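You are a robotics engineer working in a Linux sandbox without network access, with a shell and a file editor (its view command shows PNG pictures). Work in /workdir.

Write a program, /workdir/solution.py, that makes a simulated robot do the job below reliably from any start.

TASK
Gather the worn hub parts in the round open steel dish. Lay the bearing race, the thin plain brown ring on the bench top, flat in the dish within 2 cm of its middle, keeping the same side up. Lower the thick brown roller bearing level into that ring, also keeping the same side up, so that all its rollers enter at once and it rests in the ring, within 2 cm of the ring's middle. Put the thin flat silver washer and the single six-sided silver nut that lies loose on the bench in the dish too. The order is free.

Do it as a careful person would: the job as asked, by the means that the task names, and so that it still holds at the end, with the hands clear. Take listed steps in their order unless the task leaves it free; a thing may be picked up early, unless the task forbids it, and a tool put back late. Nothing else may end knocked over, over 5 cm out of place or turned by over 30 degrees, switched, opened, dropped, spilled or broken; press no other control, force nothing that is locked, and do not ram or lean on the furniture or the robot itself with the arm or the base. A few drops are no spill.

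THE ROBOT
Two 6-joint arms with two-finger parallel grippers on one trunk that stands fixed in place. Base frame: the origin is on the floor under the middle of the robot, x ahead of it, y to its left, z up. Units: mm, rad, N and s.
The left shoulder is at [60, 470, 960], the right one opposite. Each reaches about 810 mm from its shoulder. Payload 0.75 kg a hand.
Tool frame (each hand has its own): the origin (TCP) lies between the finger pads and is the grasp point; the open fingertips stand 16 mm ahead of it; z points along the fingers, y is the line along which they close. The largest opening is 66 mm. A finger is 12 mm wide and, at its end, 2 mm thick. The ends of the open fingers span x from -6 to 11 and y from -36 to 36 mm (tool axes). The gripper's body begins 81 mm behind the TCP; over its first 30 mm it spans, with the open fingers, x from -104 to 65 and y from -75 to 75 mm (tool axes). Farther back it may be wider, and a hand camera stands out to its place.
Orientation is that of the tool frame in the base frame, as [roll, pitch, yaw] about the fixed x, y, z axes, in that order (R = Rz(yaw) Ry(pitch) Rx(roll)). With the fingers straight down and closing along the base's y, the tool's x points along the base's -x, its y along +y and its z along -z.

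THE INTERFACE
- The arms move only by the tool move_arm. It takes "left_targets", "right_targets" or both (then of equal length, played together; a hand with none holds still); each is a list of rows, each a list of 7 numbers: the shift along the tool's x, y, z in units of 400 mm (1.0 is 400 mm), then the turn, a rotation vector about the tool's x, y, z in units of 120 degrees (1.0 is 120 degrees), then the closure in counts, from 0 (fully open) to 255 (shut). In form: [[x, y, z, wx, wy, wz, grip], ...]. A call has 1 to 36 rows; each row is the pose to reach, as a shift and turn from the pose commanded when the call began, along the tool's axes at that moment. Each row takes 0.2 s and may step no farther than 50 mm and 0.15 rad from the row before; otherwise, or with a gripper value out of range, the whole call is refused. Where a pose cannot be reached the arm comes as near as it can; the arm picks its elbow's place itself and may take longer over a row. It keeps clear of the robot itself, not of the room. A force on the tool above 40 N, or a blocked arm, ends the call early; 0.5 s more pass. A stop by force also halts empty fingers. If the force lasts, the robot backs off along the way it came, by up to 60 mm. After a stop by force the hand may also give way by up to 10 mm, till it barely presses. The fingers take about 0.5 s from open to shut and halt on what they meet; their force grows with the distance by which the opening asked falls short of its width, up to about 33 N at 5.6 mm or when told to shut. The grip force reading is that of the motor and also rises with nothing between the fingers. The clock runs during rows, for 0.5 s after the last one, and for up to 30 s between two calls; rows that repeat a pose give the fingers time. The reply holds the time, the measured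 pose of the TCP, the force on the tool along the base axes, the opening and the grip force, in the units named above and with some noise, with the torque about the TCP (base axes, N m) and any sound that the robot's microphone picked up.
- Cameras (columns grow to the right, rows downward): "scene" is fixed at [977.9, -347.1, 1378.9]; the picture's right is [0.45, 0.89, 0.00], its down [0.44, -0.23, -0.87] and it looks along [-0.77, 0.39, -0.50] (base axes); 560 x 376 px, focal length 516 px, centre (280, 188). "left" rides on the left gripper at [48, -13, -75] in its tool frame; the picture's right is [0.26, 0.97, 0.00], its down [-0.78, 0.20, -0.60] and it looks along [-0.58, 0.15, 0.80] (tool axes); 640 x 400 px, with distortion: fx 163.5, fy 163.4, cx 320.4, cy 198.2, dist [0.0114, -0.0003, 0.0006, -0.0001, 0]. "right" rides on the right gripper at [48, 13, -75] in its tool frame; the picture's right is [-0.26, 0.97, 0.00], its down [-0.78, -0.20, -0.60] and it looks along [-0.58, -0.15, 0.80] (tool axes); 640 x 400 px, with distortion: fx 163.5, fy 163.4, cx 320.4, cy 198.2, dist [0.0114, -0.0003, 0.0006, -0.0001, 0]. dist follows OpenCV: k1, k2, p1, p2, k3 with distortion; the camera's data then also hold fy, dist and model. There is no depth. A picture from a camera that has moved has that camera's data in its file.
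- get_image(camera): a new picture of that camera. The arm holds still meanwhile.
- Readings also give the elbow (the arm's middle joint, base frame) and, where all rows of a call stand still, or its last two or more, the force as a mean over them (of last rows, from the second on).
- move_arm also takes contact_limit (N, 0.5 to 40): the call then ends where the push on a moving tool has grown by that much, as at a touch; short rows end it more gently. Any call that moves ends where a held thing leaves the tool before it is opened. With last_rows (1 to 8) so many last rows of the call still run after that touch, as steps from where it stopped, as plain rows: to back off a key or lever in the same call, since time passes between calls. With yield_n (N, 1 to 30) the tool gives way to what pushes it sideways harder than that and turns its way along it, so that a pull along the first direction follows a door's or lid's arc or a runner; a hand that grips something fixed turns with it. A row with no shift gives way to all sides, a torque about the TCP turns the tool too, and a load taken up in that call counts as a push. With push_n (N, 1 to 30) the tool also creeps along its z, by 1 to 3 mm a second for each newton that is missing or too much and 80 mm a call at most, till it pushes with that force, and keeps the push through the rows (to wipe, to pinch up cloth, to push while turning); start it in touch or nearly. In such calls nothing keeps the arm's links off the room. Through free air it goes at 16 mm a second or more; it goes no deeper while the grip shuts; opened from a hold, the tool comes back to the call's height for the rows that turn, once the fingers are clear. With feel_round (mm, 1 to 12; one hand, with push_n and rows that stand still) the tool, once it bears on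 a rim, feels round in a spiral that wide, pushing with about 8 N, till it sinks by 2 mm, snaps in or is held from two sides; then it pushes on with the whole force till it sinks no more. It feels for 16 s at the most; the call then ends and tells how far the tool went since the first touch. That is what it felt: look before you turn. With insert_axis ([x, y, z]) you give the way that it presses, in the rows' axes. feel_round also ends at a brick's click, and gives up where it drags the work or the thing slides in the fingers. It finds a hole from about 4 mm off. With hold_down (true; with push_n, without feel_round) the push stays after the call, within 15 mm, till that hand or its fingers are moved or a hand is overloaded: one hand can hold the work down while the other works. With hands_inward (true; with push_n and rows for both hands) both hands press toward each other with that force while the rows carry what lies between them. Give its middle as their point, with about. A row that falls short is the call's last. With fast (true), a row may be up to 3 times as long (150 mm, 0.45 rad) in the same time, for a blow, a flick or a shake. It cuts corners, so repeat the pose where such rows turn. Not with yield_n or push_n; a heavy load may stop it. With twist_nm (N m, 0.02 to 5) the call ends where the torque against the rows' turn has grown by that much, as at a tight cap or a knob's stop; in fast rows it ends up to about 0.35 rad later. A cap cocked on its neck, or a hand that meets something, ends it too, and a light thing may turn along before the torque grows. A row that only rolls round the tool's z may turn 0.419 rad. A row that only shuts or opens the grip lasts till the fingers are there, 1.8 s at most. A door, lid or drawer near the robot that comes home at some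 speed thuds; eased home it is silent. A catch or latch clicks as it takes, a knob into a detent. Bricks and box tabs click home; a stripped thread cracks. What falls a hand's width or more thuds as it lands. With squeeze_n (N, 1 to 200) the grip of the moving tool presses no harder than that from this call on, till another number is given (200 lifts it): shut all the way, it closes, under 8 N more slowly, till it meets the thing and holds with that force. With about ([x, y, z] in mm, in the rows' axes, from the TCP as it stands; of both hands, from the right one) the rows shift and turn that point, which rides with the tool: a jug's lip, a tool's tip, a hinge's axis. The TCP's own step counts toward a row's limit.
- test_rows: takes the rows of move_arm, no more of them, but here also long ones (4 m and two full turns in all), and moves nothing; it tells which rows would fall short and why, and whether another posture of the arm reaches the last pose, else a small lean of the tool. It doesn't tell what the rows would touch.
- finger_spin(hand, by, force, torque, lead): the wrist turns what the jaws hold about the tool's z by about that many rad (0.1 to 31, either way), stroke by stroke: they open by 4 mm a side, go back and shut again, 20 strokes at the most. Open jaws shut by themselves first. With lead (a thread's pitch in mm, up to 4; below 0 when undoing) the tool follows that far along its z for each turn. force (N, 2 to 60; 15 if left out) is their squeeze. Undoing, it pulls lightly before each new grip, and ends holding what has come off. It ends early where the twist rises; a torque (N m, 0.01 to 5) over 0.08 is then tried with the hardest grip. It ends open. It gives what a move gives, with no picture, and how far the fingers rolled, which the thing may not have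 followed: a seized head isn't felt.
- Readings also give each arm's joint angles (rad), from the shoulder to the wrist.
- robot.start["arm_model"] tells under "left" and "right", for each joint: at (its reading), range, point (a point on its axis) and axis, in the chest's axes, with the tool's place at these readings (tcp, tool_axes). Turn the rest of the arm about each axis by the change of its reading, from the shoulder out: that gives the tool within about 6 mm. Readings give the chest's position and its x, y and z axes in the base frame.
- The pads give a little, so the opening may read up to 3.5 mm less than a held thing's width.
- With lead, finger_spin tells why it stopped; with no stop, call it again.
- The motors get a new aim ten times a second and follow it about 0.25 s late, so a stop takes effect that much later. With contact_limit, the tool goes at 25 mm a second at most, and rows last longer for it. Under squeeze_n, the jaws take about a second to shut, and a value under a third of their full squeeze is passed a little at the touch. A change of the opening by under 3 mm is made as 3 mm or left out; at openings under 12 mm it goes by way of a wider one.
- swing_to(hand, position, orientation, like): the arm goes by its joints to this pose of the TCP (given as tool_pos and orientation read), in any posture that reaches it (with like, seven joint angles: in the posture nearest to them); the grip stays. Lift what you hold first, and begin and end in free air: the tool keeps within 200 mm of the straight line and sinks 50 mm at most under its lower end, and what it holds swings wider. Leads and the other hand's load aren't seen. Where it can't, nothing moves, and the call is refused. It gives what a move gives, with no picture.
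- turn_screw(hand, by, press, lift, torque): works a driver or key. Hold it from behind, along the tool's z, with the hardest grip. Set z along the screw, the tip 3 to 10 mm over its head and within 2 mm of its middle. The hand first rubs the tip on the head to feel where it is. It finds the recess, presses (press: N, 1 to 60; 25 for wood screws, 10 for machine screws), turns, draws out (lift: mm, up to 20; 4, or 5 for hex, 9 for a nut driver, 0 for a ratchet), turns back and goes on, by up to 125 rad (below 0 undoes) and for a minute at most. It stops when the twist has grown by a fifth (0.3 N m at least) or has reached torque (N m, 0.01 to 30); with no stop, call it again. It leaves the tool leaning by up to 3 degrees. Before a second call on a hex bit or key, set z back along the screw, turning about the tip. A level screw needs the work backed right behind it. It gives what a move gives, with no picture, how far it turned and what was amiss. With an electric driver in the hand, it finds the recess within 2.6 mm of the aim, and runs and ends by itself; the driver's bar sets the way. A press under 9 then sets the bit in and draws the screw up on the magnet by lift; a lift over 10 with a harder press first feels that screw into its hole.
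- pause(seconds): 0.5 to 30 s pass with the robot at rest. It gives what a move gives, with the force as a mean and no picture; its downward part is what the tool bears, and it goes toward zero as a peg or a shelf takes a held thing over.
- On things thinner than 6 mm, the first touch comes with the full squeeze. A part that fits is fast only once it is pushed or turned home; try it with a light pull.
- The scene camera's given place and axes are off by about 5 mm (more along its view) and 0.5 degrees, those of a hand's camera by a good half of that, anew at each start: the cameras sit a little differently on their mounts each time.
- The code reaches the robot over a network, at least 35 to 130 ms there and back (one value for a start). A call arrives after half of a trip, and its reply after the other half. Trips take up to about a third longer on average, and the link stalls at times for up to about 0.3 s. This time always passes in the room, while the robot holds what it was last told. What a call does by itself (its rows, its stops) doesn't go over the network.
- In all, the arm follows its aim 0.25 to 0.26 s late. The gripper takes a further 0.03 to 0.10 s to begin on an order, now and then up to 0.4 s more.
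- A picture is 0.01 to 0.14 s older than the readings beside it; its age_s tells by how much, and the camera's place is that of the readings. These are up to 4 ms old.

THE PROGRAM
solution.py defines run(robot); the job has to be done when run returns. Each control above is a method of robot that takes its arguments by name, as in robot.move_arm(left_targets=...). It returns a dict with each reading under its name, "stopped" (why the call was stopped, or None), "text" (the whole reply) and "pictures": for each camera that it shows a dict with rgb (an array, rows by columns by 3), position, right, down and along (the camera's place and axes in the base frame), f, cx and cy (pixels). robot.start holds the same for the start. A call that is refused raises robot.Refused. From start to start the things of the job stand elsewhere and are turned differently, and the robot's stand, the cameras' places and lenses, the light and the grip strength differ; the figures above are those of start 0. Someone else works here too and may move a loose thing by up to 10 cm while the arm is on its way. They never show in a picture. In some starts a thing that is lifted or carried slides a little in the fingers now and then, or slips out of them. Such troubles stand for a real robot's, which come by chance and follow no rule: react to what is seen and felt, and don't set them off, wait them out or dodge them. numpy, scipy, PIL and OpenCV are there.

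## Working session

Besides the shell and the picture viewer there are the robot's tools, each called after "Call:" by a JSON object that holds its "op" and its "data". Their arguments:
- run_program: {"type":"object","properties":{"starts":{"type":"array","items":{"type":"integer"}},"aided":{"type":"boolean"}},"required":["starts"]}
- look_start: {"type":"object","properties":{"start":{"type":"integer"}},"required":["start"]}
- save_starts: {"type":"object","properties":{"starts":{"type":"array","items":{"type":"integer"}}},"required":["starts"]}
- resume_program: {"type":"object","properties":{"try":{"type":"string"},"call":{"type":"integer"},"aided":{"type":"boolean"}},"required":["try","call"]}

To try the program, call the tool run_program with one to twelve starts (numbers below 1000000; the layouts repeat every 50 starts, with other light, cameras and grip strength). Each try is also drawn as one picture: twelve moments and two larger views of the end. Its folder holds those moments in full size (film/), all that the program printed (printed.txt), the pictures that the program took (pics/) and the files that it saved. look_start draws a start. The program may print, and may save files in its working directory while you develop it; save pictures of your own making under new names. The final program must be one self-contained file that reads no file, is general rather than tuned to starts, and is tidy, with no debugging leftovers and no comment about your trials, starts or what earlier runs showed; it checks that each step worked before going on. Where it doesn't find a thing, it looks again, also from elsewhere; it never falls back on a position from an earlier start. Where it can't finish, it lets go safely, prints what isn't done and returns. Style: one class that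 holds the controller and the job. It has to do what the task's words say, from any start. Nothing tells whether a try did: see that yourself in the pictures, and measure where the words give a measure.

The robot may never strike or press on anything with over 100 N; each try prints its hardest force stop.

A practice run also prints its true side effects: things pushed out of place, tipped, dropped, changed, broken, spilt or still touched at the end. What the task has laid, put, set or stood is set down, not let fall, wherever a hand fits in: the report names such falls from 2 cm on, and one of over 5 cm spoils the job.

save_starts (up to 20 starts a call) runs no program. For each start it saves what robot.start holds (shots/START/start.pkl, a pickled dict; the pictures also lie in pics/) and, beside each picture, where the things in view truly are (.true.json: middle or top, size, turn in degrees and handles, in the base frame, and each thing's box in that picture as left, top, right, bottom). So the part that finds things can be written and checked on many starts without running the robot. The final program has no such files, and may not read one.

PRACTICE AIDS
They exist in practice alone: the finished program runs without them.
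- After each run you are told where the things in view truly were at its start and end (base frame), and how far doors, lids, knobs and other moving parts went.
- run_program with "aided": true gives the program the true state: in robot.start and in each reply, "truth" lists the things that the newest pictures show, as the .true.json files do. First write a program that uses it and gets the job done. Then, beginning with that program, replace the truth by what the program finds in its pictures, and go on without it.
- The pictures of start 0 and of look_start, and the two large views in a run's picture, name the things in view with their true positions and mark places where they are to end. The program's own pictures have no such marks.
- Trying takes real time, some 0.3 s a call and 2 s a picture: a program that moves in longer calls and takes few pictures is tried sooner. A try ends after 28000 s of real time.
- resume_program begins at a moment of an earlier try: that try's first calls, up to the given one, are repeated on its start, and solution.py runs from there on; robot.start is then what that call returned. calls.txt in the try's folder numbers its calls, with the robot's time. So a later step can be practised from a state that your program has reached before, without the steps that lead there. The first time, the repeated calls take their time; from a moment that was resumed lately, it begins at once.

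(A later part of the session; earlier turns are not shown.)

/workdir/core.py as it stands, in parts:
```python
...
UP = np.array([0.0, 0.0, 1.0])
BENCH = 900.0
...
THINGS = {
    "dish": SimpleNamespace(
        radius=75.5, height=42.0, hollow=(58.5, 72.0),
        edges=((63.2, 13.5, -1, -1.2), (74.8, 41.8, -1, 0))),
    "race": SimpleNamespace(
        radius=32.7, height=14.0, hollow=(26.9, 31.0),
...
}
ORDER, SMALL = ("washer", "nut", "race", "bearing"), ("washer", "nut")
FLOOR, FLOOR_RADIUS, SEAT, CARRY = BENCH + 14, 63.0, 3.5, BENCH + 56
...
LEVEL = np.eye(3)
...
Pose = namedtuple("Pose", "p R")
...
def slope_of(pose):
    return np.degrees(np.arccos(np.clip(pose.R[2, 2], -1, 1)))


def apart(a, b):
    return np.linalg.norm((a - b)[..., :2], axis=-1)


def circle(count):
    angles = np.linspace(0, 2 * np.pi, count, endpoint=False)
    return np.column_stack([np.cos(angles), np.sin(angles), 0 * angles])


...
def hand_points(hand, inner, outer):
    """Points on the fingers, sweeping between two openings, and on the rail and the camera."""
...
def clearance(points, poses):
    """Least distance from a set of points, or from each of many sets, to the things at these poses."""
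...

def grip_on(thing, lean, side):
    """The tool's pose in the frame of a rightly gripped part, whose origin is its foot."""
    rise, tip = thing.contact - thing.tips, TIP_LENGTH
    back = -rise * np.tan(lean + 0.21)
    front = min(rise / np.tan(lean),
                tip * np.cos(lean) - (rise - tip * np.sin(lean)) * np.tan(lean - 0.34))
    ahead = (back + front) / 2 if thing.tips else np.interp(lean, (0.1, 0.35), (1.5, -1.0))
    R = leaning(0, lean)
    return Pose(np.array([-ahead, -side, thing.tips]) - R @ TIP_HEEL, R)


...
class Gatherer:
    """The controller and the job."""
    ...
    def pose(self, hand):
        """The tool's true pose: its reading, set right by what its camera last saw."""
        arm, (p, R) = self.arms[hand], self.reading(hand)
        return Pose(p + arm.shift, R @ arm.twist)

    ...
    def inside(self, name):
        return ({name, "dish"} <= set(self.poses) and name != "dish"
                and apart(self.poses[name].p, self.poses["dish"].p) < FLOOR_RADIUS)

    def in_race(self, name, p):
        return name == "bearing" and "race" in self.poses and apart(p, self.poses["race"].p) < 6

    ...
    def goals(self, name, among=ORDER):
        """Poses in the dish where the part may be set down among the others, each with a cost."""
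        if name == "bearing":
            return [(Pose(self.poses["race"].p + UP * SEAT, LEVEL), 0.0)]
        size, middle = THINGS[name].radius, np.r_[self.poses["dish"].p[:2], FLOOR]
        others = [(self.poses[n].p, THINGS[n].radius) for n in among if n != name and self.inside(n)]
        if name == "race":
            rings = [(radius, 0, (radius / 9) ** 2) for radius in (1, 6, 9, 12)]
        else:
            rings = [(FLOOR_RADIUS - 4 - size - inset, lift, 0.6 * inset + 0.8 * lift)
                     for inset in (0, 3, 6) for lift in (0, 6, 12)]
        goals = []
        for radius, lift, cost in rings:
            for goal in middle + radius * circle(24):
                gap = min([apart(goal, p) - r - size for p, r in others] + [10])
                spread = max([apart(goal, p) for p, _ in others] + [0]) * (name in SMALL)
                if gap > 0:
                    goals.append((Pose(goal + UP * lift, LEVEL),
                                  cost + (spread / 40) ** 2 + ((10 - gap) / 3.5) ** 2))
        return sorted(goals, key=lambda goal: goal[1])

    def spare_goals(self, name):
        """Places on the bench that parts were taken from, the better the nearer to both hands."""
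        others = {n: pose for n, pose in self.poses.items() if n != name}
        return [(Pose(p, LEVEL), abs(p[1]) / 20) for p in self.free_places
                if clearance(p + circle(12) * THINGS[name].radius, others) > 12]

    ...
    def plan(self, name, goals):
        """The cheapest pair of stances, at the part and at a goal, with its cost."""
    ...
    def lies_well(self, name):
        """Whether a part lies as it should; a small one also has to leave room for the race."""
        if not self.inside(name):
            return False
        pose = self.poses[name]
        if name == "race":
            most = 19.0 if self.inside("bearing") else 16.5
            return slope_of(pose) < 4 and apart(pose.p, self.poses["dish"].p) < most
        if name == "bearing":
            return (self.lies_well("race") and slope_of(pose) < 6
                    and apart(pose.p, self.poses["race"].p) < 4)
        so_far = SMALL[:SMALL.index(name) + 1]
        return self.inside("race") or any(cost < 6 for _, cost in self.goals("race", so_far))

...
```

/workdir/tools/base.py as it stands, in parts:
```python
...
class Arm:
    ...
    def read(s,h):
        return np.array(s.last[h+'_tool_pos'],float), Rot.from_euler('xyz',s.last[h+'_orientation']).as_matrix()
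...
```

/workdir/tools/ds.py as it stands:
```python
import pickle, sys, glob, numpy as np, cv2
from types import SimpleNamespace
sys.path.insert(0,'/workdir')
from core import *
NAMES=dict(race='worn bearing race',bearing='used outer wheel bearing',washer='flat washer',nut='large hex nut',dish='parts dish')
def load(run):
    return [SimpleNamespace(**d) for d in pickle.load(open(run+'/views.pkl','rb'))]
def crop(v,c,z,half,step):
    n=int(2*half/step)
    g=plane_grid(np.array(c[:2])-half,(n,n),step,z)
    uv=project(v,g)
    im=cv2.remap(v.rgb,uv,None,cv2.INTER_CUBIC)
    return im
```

```bash
cd /workdir && cat > tools/pl.py <<'E'
import sys,json,importlib
from ds import *
import core
from multiprocessing import Pool
core.log=lambda *a:None
def one(k):
    st=pickle.load(open('/workdir/shots/%d/start.pkl'%k,'rb'))
    g=Gatherer(SimpleNamespace(start=st))
    t=json.load(open(glob.glob('/workdir/shots/%d/pics/*scene*.true.json'%k)[0])); t=t if isinstance(t,list) else t.get('things',t)
    t={x['name']:x for x in t}
    for n,f in NAMES.items(): g.poses[n]=Pose(np.r_[t[f]['centre'][:2],BENCH],LEVEL)
    d=g.poses['dish'].p; s='%2d'%k; out=[]
    for n in ORDER:
        c,pick,put=g.plan(n,g.goals(n))
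        others={m:p for m,p in g.poses.items() if m!=n and not (n=='bearing' and m=='race')}
        gap=clearance(put.tool.p+hand_points(put.hand,THINGS[n].held[0],THINGS[n].release)@put.tool.R.T,others)
        v=put.goal.p-d; sh=d-g.arms[put.hand].shoulder
        ang=np.degrees((np.arctan2(v[1],v[0])-np.arctan2(sh[1],sh[0])+np.pi)%(2*np.pi)-np.pi)
        skew=np.degrees(put.heading-np.arctan2(*(put.goal.p-g.arms[put.hand].shoulder)[1::-1]))
        s+=' | %s %s c%4.1f l%2.0f sk%3.0f r%2.0f a%4.0f z%2.0f g%2.0f'%(n[0],put.hand[0],c,np.degrees(np.arccos(-put.grip.R[2,2])),skew,apart(put.goal.p,d),ang,put.goal.p[2]-FLOOR,gap)
        g.poses[n]=Pose(np.r_[put.goal.p[:2],FLOOR],LEVEL)
        if n=='race':
            gp=min(apart(put.goal.p,g.poses[m].p)-THINGS[m].radius-32.7 for m in SMALL); s+=' GAP %.1f'%gp; out=[apart(put.goal.p,d),gp]
            break
    return s,out
if __name__=='__main__':
    R=Pool(2).map(one,range(30))
    if len(sys.argv)>1: print('\n'.join(r[0] for r in R))
    a=np.array([r[1] for r in R]); print('offset',np.round(np.sort(a[:,0]),0),'\ngap',np.round(np.sort(a[:,1]),0))
E
cd tools && time python3 pl.py v
```

```text
 0 | w r c 9.2 l45 sk-20 r46 a -30 z 0 g 6 | n l c 8.5 l45 sk  0 r48 a   0 z 0 g 7 | r r c 3.4 l33 sk-20 r 9 a 135 z 0 g 9 GAP 8.8
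 1 | w r c 2.0 l 6 sk-20 r46 a 160 z 0 g 7 | n r c 5.8 l 6 sk 40 r45 a-140 z 0 g 7 | r r c 3.1 l33 sk  0 r 9 a  10 z 0 g12 GAP 8.1
 2 | w r c 1.2 l 6 sk  0 r46 a-179 z 0 g 7 | n r c 7.7 l27 sk  0 r48 a   1 z 0 g 9 | r r c 6.2 l13 sk 20 r 9 a  76 z 0 g13 GAP 2.8
 3 | w r c 1.4 l 6 sk 20 r46 a-162 z 0 g 7 | n r c 6.4 l 6 sk-40 r42 a 138 z 0 g 9 | r r c 3.2 l27 sk  0 r 9 a -27 z 0 g17 GAP 6.8
 4 | w l c18.7 l33 sk  0 r40 a 176 z12 g 6 | n l c21.7 l55 sk  0 r48 a  11 z 6 g 5 | r l c12.4 l45 sk  0 r12 a -64 z 0 g10 GAP 1.3
 5 | w r c 4.0 l 6 sk  0 r46 a 178 z 0 g 7 | n r c 7.5 l27 sk  0 r48 a  -2 z 0 g 8 | r l c 8.2 l27 sk-20 r 9 a 173 z 0 g 8 GAP 2.8
 6 | w r c 2.3 l 6 sk 40 r46 a-143 z 0 g 7 | n r c 5.5 l 6 sk-20 r42 a 157 z 0 g 9 | r r c 2.9 l20 sk  0 r 9 a  -8 z 0 g19 GAP 6.8
 7 | w r c 1.3 l 6 sk  0 r46 a-179 z 0 g 7 | n r c 7.1 l20 sk  0 r48 a   1 z 0 g 8 | r r c 6.3 l20 sk  0 r 9 a  76 z 0 g 9 GAP 2.8
 8 | w l c 1.5 l 6 sk-20 r46 a 161 z 0 g 7 | n l c 6.4 l 6 sk 40 r42 a-139 z 0 g 9 | r l c 2.1 l 6 sk  0 r 9 a  26 z 0 g15 GAP 6.8
 9 | w r c 2.4 l 6 sk 40 r46 a-143 z 0 g 7 | n r c 5.6 l13 sk-20 r48 a -23 z 0 g 8 | r r c 2.9 l20 sk  0 r 9 a  82 z 0 g21 GAP 6.8
10 | w r c 2.3 l 6 sk 20 r46 a-162 z 0 g 7 | n r c 8.6 l 6 sk-20 r45 a 153 z 0 g 5 | r r c 3.0 l33 sk  0 r 9 a   3 z 0 g13 GAP 8.8
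11 | w l c 2.4 l 6 sk  0 r46 a 179 z 0 g 7 | n l c 7.1 l27 sk  0 r48 a  -1 z 0 g 8 | r l c 6.3 l20 sk  0 r 9 a -76 z 0 g23 GAP 2.8
12 | w r c 1.7 l 6 sk 20 r46 a-160 z 0 g 7 | n r c 6.9 l 6 sk-40 r45 a 140 z 0 g 7 | r r c 2.3 l20 sk  0 r 9 a -10 z 0 g19 GAP 8.1
13 | w r c 2.3 l 6 sk 20 r46 a-159 z 0 g 6 | n r c 5.7 l 6 sk-40 r45 a 141 z 0 g 7 | r r c 2.7 l27 sk  0 r 9 a  -9 z 0 g17 GAP 8.1
14 | w r c 2.9 l 6 sk  0 r46 a-179 z 0 g 7 | n r c 8.8 l33 sk  0 r48 a   1 z 0 g 8 | r l c10.5 l39 sk-20 r 1 a  95 z 0 g 7 GAP 1.1
15 | w r c 2.2 l 6 sk 20 r46 a-159 z 0 g 7 | n r c 5.7 l 6 sk-40 r45 a 141 z 0 g 7 | r r c 2.0 l13 sk  0 r 9 a  -9 z 0 g21 GAP 8.1
16 | w l c 4.7 l39 sk  0 r46 a  -3 z 0 g 7 | n l c 8.1 l33 sk 20 r42 a  57 z 0 g 8 | r l c 3.5 l27 sk  0 r 9 a-138 z 0 g11 GAP 6.8
17 | w r c 4.8 l39 sk  0 r46 a   2 z 0 g 7 | n r c 8.8 l39 sk  0 r42 a -43 z 0 g 7 | r l c 5.6 l39 sk 20 r12 a-102 z 0 g 9 GAP 9.0
18 | w r c 1.6 l 6 sk-20 r46 a 161 z 0 g 7 | n r c 6.2 l13 sk 20 r48 a  26 z 0 g 8 | r r c 3.9 l27 sk  0 r12 a -79 z 0 g22 GAP 7.1
19 | w r c 2.7 l 6 sk 20 r46 a-163 z 0 g 7 | n r c 6.5 l 6 sk-40 r42 a 137 z 0 g 8 | r r c 6.6 l45 sk-20 r12 a -43 z 0 g 9 GAP 7.1
20 | w r c 2.3 l 6 sk-40 r46 a 143 z 0 g 7 | n r c 5.3 l13 sk 20 r48 a  23 z 0 g 8 | r r c 3.2 l27 sk  0 r 9 a -82 z 0 g19 GAP 6.8
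21 | w r c 4.8 l39 sk 20 r46 a  19 z 0 g 7 | n r c 7.0 l39 sk-20 r48 a -26 z 0 g 6 | r r c 2.5 l27 sk  0 r 9 a-161 z 0 g12 GAP 9.1
22 | w r c 2.1 l 6 sk-20 r46 a 159 z 0 g 7 | n r c 5.7 l 6 sk 40 r45 a-141 z 0 g 7 | r r c 2.3 l20 sk  0 r 9 a   9 z 0 g17 GAP 8.1
23 | w r c 1.3 l 6 sk  0 r46 a-179 z 0 g 7 | n r c 7.1 l20 sk  0 r48 a   1 z 0 g 8 | r r c 6.7 l27 sk  0 r 9 a -74 z 0 g20 GAP 2.8
24 | w l c 1.6 l 6 sk  0 r46 a 178 z 0 g 7 | n l c 7.9 l33 sk  0 r48 a  -2 z 0 g 8 | r l c 6.3 l20 sk  0 r 9 a -77 z 0 g23 GAP 2.8
25 | w l c10.5 l45 sk  0 r46 a  12 z 0 g 6 | n l c13.0 l39 sk 20 r42 a  72 z 0 g 6 | r l c 5.3 l33 sk 20 r12 a-138 z 0 g 8 GAP 9.0
26 | w r c 1.4 l 6 sk 20 r46 a-161 z 0 g 7 | n r c 6.3 l13 sk-40 r48 a -41 z 0 g 8 | r r c 2.5 l13 sk  0 r 9 a  64 z 0 g12 GAP 6.8
27 | w r c 1.5 l 6 sk-20 r46 a 161 z 0 g 7 | n r c 6.3 l 6 sk 40 r45 a-139 z 0 g 6 | r r c 3.1 l33 sk  0 r 9 a  11 z 0 g12 GAP 8.1
28 | w l c 2.8 l 6 sk  0 r46 a-178 z 0 g 7 | n r c 7.5 l45 sk 20 r48 a  24 z 0 g 6 | r l c 2.7 l27 sk  0 r 9 a   2 z 0 g13 GAP 9.1
29 | w r c 1.8 l 6 sk 20 r46 a-160 z 0 g 7 | n r c 6.1 l13 sk-20 r48 a -25 z 0 g 8 | r r c 3.9 l27 sk  0 r12 a  80 z 0 g22 GAP 7.1
offset [ 1.  9.  9.  9.  9.  9.  9.  9.  9.  9.  9.  9.  9.  9.  9.  9.  9.  9.
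  9.  9.  9.  9.  9.  9. 12. 12. 12. 12. 12. 12.] 
gap [1. 1. 3. 3. 3. 3. 3. 3. 7. 7. 7. 7. 7. 7. 7. 7. 7. 7. 8. 8. 8. 8. 8. 8.
 9. 9. 9. 9. 9. 9.]
real	0m33.649s
user	1m1.719s
sys	0m0.110s
```

```bash
cd /workdir && cp core.py /tmp/core_base.py && python3 - <<'E'
s=open('core.py').read()
def rep(a,b):
    global s
    assert s.count(a)==1,(s.count(a),a)
    s=s.replace(a,b)
rep('''ORDER, SMALL = ("washer", "nut", "race", "bearing"), ("washer", "nut")''','''ORDER, SMALL = ("nut", "washer", "race", "bearing"), ("nut", "washer")''')
rep('(spread / 40) ** 2','(spread / 28) ** 2')
rep('[(radius, 0, (radius / 9) ** 2) for radius in (1, 6, 9, 12)]','[(radius, 0, (radius / 7) ** 2) for radius in (1, 5, 8, 11)]')
open('core.py','w').write(s)
E
cd tools && time python3 pl.py v
```

```text
 0 | n l c 7.1 l45 sk  0 r48 a   0 z 0 g 7 | w r c13.6 l45 sk  0 r46 a -15 z 0 g 5 | r r c 4.5 l33 sk-20 r 8 a 150 z 0 g 7 GAP 7.9
 1 | n r c 2.4 l27 sk-20 r48 a -20 z 0 g 8 | w r c 8.5 l27 sk 40 r43 a  40 z 0 g 8 | r r c 4.8 l27 sk  0 r11 a-140 z 0 g14 GAP 8.1
 2 | n r c 2.2 l27 sk  0 r48 a   1 z 0 g 9 | w r c 9.9 l27 sk-40 r40 a -59 z 0 g 8 | r r c 5.3 l13 sk  0 r11 a 121 z 0 g 8 GAP 5.1
 3 | n r c 1.9 l20 sk  0 r48 a   3 z 0 g 8 | w r c 9.5 l20 sk-40 r40 a -57 z 0 g 8 | r r c 5.8 l27 sk  0 r11 a 123 z 0 g10 GAP 5.1
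 4 | n l c17.0 l55 sk  0 r48 a  11 z 6 g 5 | w l c23.9 l45 sk  0 r40 a  56 z12 g 8 | r l c 9.7 l39 sk  0 r11 a-124 z 0 g 9 GAP 5.1
 5 | n r c 2.0 l27 sk  0 r48 a  -2 z 0 g 8 | w r c10.4 l27 sk 40 r40 a  58 z 0 g 8 | r l c 7.6 l33 sk-20 r11 a -22 z 0 g13 GAP 5.1
 6 | n r c 1.4 l20 sk 20 r48 a  22 z 0 g 8 | w r c 8.3 l13 sk-20 r40 a -38 z 0 g 8 | r r c 5.6 l20 sk  0 r11 a 142 z 0 g17 GAP 5.1
 7 | n r c 1.6 l20 sk  0 r48 a   1 z 0 g 8 | w r c 9.7 l20 sk-40 r40 a -59 z 0 g 7 | r r c 5.6 l20 sk  0 r11 a 121 z 0 g 8 GAP 5.1
 8 | n l c 1.5 l20 sk  0 r48 a  -4 z 0 g 8 | w l c 8.5 l13 sk 40 r40 a  56 z 0 g 9 | r l c 4.7 l 6 sk  0 r11 a-124 z 0 g10 GAP 5.1
 9 | n r c 1.4 l13 sk 20 r48 a  22 z 0 g 8 | w r c 7.4 l13 sk-40 r43 a -38 z 0 g 7 | r r c 3.8 l20 sk  0 r11 a 142 z 0 g17 GAP 8.1
10 | n r c 3.4 l33 sk  0 r48 a   3 z 0 g 8 | w r c10.0 l39 sk-40 r43 a -57 z 0 g 7 | r r c 6.7 l33 sk  0 r11 a 123 z 0 g12 GAP 8.1
11 | n l c 1.6 l27 sk  0 r48 a  -1 z 0 g 8 | w l c10.1 l27 sk 40 r40 a  59 z 0 g 8 | r l c 5.4 l13 sk 20 r11 a-121 z 0 g20 GAP 5.1
12 | n r c 2.7 l27 sk  0 r48 a   5 z 0 g 8 | w r c 9.8 l39 sk-40 r43 a -55 z 0 g 8 | r r c 3.8 l13 sk-20 r11 a 125 z 0 g19 GAP 8.1
13 | n r c 1.1 l13 sk 20 r48 a  21 z 0 g 8 | w r c 7.2 l13 sk-40 r43 a -39 z 0 g 8 | r r c 4.8 l27 sk-20 r11 a 156 z 0 g 8 GAP 7.8
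14 | n r c 3.3 l33 sk  0 r48 a   1 z 0 g 8 | w r c10.5 l39 sk-40 r43 a -59 z 0 g 7 | r l c 6.5 l39 sk 20 r11 a-115 z 0 g 8 GAP 6.9
15 | n r c 1.5 l20 sk 20 r48 a  21 z 0 g 8 | w r c 7.6 l13 sk-40 r43 a -39 z 0 g 8 | r r c 3.4 l13 sk  0 r11 a 141 z 0 g 9 GAP 8.1
16 | n l c 4.1 l39 sk  0 r48 a  -3 z 0 g 7 | w l c11.3 l39 sk 20 r40 a  57 z 0 g 7 | r l c 6.1 l27 sk  0 r11 a-123 z 0 g10 GAP 5.1
17 | n r c 4.1 l39 sk  0 r48 a   2 z 0 g 8 | w r c11.7 l39 sk-20 r40 a -58 z 0 g 7 | r l c 9.4 l39 sk 20 r11 a-117 z 0 g 8 GAP 3.9
18 | n r c 1.2 l13 sk  0 r48 a  -4 z 0 g 8 | w r c 8.5 l13 sk 40 r40 a  56 z 0 g 9 | r r c 5.8 l27 sk  0 r11 a-124 z 0 g10 GAP 5.1
19 | n r c 2.0 l27 sk  0 r48 a   2 z 0 g 8 | w r c 9.8 l27 sk-40 r40 a -58 z 0 g 9 | r l c10.7 l39 sk 20 r11 a-127 z 0 g 6 GAP 4.8
20 | n r c 1.1 l13 sk-20 r48 a -22 z 0 g 8 | w r c 7.3 l13 sk 40 r43 a  38 z 0 g 7 | r r c 4.2 l27 sk  0 r11 a-142 z 0 g14 GAP 8.1
21 | n r c 4.2 l39 sk 20 r48 a  19 z 0 g 7 | w r c 9.8 l33 sk-20 r40 a -41 z 0 g 8 | r r c 5.8 l27 sk  0 r11 a 139 z 0 g14 GAP 5.1
22 | n r c 2.4 l27 sk-20 r48 a -21 z 0 g 8 | w r c 8.8 l27 sk 40 r43 a  39 z 0 g 8 | r r c 3.4 l13 sk  0 r11 a-141 z 0 g20 GAP 8.1
23 | n r c 1.6 l20 sk  0 r48 a   1 z 0 g 8 | w r c 9.7 l20 sk-40 r40 a -59 z 0 g 7 | r r c 6.2 l27 sk  0 r11 a 121 z 0 g 9 GAP 5.1
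24 | n l c 2.3 l33 sk  0 r48 a  -2 z 0 g 8 | w l c10.3 l39 sk 40 r43 a  58 z 0 g 7 | r l c 3.8 l20 sk  0 r11 a-122 z 0 g11 GAP 8.1
25 | n l c 9.5 l50 sk  0 r48 a  12 z 0 g 5 | w l c17.4 l39 sk  0 r40 a -48 z 0 g 6 | r l c 7.9 l39 sk  0 r11 a 132 z 0 g 8 GAP 5.1
26 | n r c 1.1 l13 sk  0 r48 a   4 z 0 g 8 | w r c 8.5 l13 sk-40 r40 a -56 z 0 g 8 | r r c 5.1 l13 sk  0 r11 a 124 z 0 g10 GAP 5.1
27 | n r c 2.2 l27 sk  0 r48 a  -4 z 0 g 8 | w r c 9.8 l27 sk 40 r40 a  56 z 0 g 9 | r r c 6.3 l33 sk  0 r11 a-124 z 0 g11 GAP 5.1
28 | n l c 3.1 l33 sk  0 r48 a   2 z 0 g 8 | w l c10.2 l39 sk-40 r43 a -58 z 0 g 7 | r l c 3.8 l20 sk  0 r11 a 122 z 0 g11 GAP 8.1
29 | n r c 1.3 l13 sk 20 r48 a  20 z 0 g 8 | w r c 7.0 l13 sk-40 r43 a -40 z 0 g 8 | r r c 4.2 l27 sk  0 r11 a 140 z 0 g14 GAP 8.1
offset [ 8. 11. 11. 11. 11. 11. 11. 11. 11. 11. 11. 11. 11. 11. 11. 11. 11. 11.
 11. 11. 11. 11. 11. 11. 11. 11. 11. 11. 11. 11.] 
gap [4. 5. 5. 5. 5. 5. 5. 5. 5. 5. 5. 5. 5. 5. 5. 5. 5. 7. 8. 8. 8. 8. 8. 8.
 8. 8. 8. 8. 8. 8.]
real	0m30.853s
user	0m57.353s
sys	0m0.064s
```

```bash
cd /workdir && cp /tmp/core_base.py core.py && python3 - <<'E'
s=open('core.py').read()
def rep(a,b):
    global s
    assert s.count(a)==1,(s.count(a),a)
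    s=s.replace(a,b)
a=s.index('''        size, middle = THINGS[name].radius, np.r_[self.poses["dish"].p[:2], FLOOR]''')
b=s.index('''    def spare_goals''')
s=s[:a]+'''        others = {n: self.poses[n].p for n in among if n != name and self.inside(n)}
        places, costs = places_in_dish(name, np.r_[self.poses["dish"].p[:2], FLOOR], others)
        return [(Pose(places[k], LEVEL), costs[k]) for k in np.argsort(costs)]

'''+s[b:]
rep('''def grip_on(thing, lean, side):''','''def places_in_dish(name, middle, others):
    """Free places for a part and their costs: the race near the middle, small parts out of its way."""
    size = THINGS[name].radius
    if name == "race":
        rings = [(radius, 0, (radius / 7) ** 2) for radius in (1, 5, 8, 10)]
    else:
        rings = [(FLOOR_RADIUS - 4 - size - inset, lift, 0.3 * inset + 0.8 * lift)
                 for inset in (0, 3, 6) for lift in (0, 6, 12)]
    places = np.vstack([middle + radius * circle(24) + UP * lift for radius, lift, _ in rings])
    gaps = np.full(len(places), 10.0)
    for other, p in others.items():
        gaps = np.minimum(gaps, apart(places, p) - THINGS[other].radius - size)
    costs = np.repeat([cost for _, _, cost in rings], 24) + ((10 - gaps) / 3.5) ** 2
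    if name in SMALL and "race" not in others:
        costs += [2 * places_in_dish("race", middle, {**others, name: p})[1].min(initial=12)
                  for p in places]
    return places[gaps > 0], costs[gaps > 0]


def grip_on(thing, lean, side):''')
open('core.py','w').write(s)
E
cd tools && time python3 pl.py v
```

```text
 0 | w r c12.4 l45 sk-20 r46 a -30 z 0 g 6 | n l c10.3 l45 sk  0 r48 a   0 z 0 g 7 | r r c 4.2 l33 sk-20 r10 a 135 z 0 g 9 GAP 9.8
 1 | w r c 5.2 l 6 sk-20 r46 a 160 z 0 g 7 | n r c 7.5 l 6 sk 40 r45 a-140 z 0 g 7 | r r c 3.8 l33 sk  0 r 8 a  -5 z 0 g13 GAP 7.3
 2 | w r c 4.4 l 6 sk  0 r46 a-179 z 0 g 7 | n r c10.4 l 6 sk 40 r45 a-134 z 0 g 5 | r r c 2.7 l20 sk  0 r 8 a  16 z 0 g16 GAP 7.9
 3 | w r c 4.6 l 6 sk 20 r46 a-162 z 0 g 7 | n r c 8.2 l 6 sk-40 r45 a 138 z 0 g 6 | r r c 3.3 l27 sk  0 r 8 a   3 z 0 g15 GAP 7.3
 4 | w l c23.4 l27 sk  0 r46 a 176 z12 g 5 | n l c24.4 l45 sk 20 r42 a  71 z 6 g 6 | r l c10.6 l45 sk 20 r10 a -64 z 0 g 6 GAP 5.8
 5 | w r c 7.2 l 6 sk  0 r46 a 178 z 0 g 7 | n l c 9.9 l45 sk-20 r48 a -22 z 0 g 7 | r l c 4.0 l33 sk-20 r 8 a  98 z 0 g 9 GAP 8.1
 6 | w r c 5.5 l 6 sk 40 r46 a-143 z 0 g 7 | n r c 6.5 l20 sk-20 r48 a -23 z 0 g 8 | r r c 3.7 l20 sk  0 r10 a  82 z 0 g21 GAP 7.6
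 7 | w r c 4.5 l 6 sk  0 r46 a-179 z 0 g 7 | n r c 8.9 l 6 sk 65 r45 a-119 z 0 g 8 | r r c 3.0 l20 sk  0 r 8 a  16 z 0 g16 GAP 7.3
 8 | w l c 4.7 l 6 sk-20 r46 a 161 z 0 g 7 | n l c 7.5 l20 sk 40 r48 a  41 z 0 g 8 | r l c 2.8 l 6 sk  0 r10 a -64 z 0 g13 GAP 7.6
 9 | w r c 5.6 l 6 sk 40 r46 a-143 z 0 g 7 | n r c 6.4 l13 sk-20 r48 a -23 z 0 g 8 | r r c 3.5 l20 sk  0 r10 a  82 z 0 g21 GAP 7.6
10 | w r c 5.5 l 6 sk 20 r46 a-162 z 0 g 7 | n r c 9.9 l39 sk-40 r48 a -42 z 0 g 8 | r r c 4.8 l33 sk 20 r 8 a  63 z 0 g 8 GAP 6.1
11 | w l c 5.6 l 6 sk  0 r46 a 179 z 0 g 7 | n l c 9.9 l33 sk 40 r48 a  44 z 0 g 8 | r l c 4.4 l20 sk  0 r 8 a -46 z 0 g11 GAP 5.0
12 | w r c 4.9 l 6 sk 20 r46 a-160 z 0 g 7 | n r c 8.6 l 6 sk-40 r45 a 140 z 0 g 7 | r r c 3.0 l20 sk  0 r 8 a   5 z 0 g17 GAP 7.3
13 | w r c 5.5 l 6 sk 20 r46 a-159 z 0 g 6 | n r c 7.3 l 6 sk-40 r45 a 141 z 0 g 7 | r r c 3.3 l27 sk  0 r 8 a   6 z 0 g15 GAP 7.3
14 | w r c 6.1 l 6 sk  0 r46 a-179 z 0 g 7 | n r c12.1 l39 sk-40 r48 a -44 z 0 g 8 | r l c 7.5 l33 sk-20 r 8 a 140 z 0 g 9 GAP 5.0
15 | w r c 5.4 l 6 sk 20 r46 a-159 z 0 g 7 | n r c 7.4 l 6 sk-40 r45 a 141 z 0 g 7 | r r c 2.6 l13 sk  0 r 8 a   6 z 0 g19 GAP 7.3
16 | w l c 7.9 l39 sk  0 r46 a  -3 z 0 g 7 | n l c10.0 l33 sk 20 r42 a  57 z 0 g 8 | r l c 4.2 l27 sk  0 r10 a-138 z 0 g12 GAP 7.6
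17 | w r c 8.0 l39 sk  0 r46 a   2 z 0 g 7 | n r c11.0 l39 sk-20 r42 a -58 z 0 g 7 | r l c 6.7 l39 sk 20 r10 a-117 z 0 g 8 GAP 7.2
18 | w r c 4.8 l 6 sk-20 r46 a 161 z 0 g 7 | n r c 7.2 l13 sk 40 r48 a  41 z 0 g 8 | r r c 3.9 l27 sk  0 r10 a -64 z 0 g14 GAP 7.6
19 | w r c 5.9 l 6 sk 20 r46 a-163 z 0 g 7 | n r c 8.4 l27 sk-40 r48 a -43 z 0 g 9 | r l c 9.0 l39 sk  0 r 8 a 143 z 0 g 7 GAP 5.0
20 | w r c 5.5 l 6 sk-40 r46 a 143 z 0 g 7 | n r c 6.2 l13 sk 20 r48 a  23 z 0 g 8 | r r c 3.9 l27 sk  0 r10 a -82 z 0 g20 GAP 7.6
21 | w r c 8.0 l39 sk 20 r46 a  19 z 0 g 7 | n r c 9.2 l33 sk-20 r45 a -41 z 0 g 7 | r r c 3.3 l27 sk  0 r 8 a-176 z 0 g10 GAP 7.3
22 | w r c 5.3 l 6 sk-20 r46 a 159 z 0 g 7 | n r c 7.3 l 6 sk 40 r45 a-141 z 0 g 7 | r r c 3.0 l20 sk  0 r 8 a  -6 z 0 g18 GAP 7.3
23 | w r c 4.5 l 6 sk  0 r46 a-179 z 0 g 7 | n r c 9.0 l 6 sk 65 r45 a-119 z 0 g 8 | r r c 3.3 l27 sk  0 r 8 a  16 z 0 g14 GAP 7.3
24 | w l c 4.8 l 6 sk  0 r46 a 178 z 0 g 7 | n l c10.7 l33 sk 40 r48 a  43 z 0 g 8 | r l c 4.4 l20 sk  0 r 8 a -47 z 0 g12 GAP 5.0
25 | w l c13.7 l45 sk  0 r46 a  12 z 0 g 6 | n l c15.0 l39 sk 20 r42 a  72 z 0 g 6 | r l c 6.2 l33 sk 20 r10 a-138 z 0 g 9 GAP 7.2
26 | w r c 4.6 l 6 sk 20 r46 a-161 z 0 g 7 | n r c 7.1 l13 sk-40 r48 a -41 z 0 g 8 | r r c 3.2 l13 sk  0 r10 a  64 z 0 g11 GAP 7.6
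27 | w r c 4.7 l 6 sk-20 r46 a 161 z 0 g 7 | n l c 7.9 l45 sk-20 r48 a -21 z 0 g 7 | r r c 3.5 l33 sk  0 r 8 a  -4 z 0 g13 GAP 7.9
28 | w l c 6.0 l 6 sk  0 r46 a-178 z 0 g 7 | n r c 9.3 l45 sk 20 r48 a  24 z 0 g 6 | r l c 3.2 l27 sk  0 r 8 a   2 z 0 g13 GAP 8.1
29 | w r c 5.0 l 6 sk 20 r46 a-160 z 0 g 7 | n r c 7.3 l13 sk-40 r48 a -40 z 0 g 8 | r r c 3.9 l27 sk  0 r10 a  65 z 0 g14 GAP 7.6
offset [ 8.  8.  8.  8.  8.  8.  8.  8.  8.  8.  8.  8.  8.  8.  8.  8.  8.  8.
 10. 10. 10. 10. 10. 10. 10. 10. 10. 10. 10. 10.] 
gap [ 5.  5.  5.  5.  6.  6.  7.  7.  7.  7.  7.  7.  7.  7.  7.  7.  7.  8.
  8.  8.  8.  8.  8.  8.  8.  8.  8.  8.  8. 10.]
real	0m31.443s
user	0m58.261s
sys	0m0.048s
```

```bash
cd /workdir && python3 - <<'E'
s=open('core.py').read()
def rep(a,b):
    global s
    assert s.count(a)==1,(s.count(a),a)
    s=s.replace(a,b)
rep('''            most = 19.0 if self.inside("bearing") else 16.5
            return slope_of(pose) < 4 and apart(pose.p, self.poses["dish"].p) < most
''','''            seated = self.inside("bearing") and self.in_race("bearing", self.poses["bearing"].p)
            middle = self.poses["bearing"].p if seated else pose.p
            return slope_of(pose) < 4 and apart(middle, self.poses["dish"].p) < (18.5 if seated else 16)
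''')
rep('any(cost < 6 for','any(cost < 7 for')
open('core.py','w').write(s)
E
cat core.py devlog.py > solution.py
```

```text
(no output)
```

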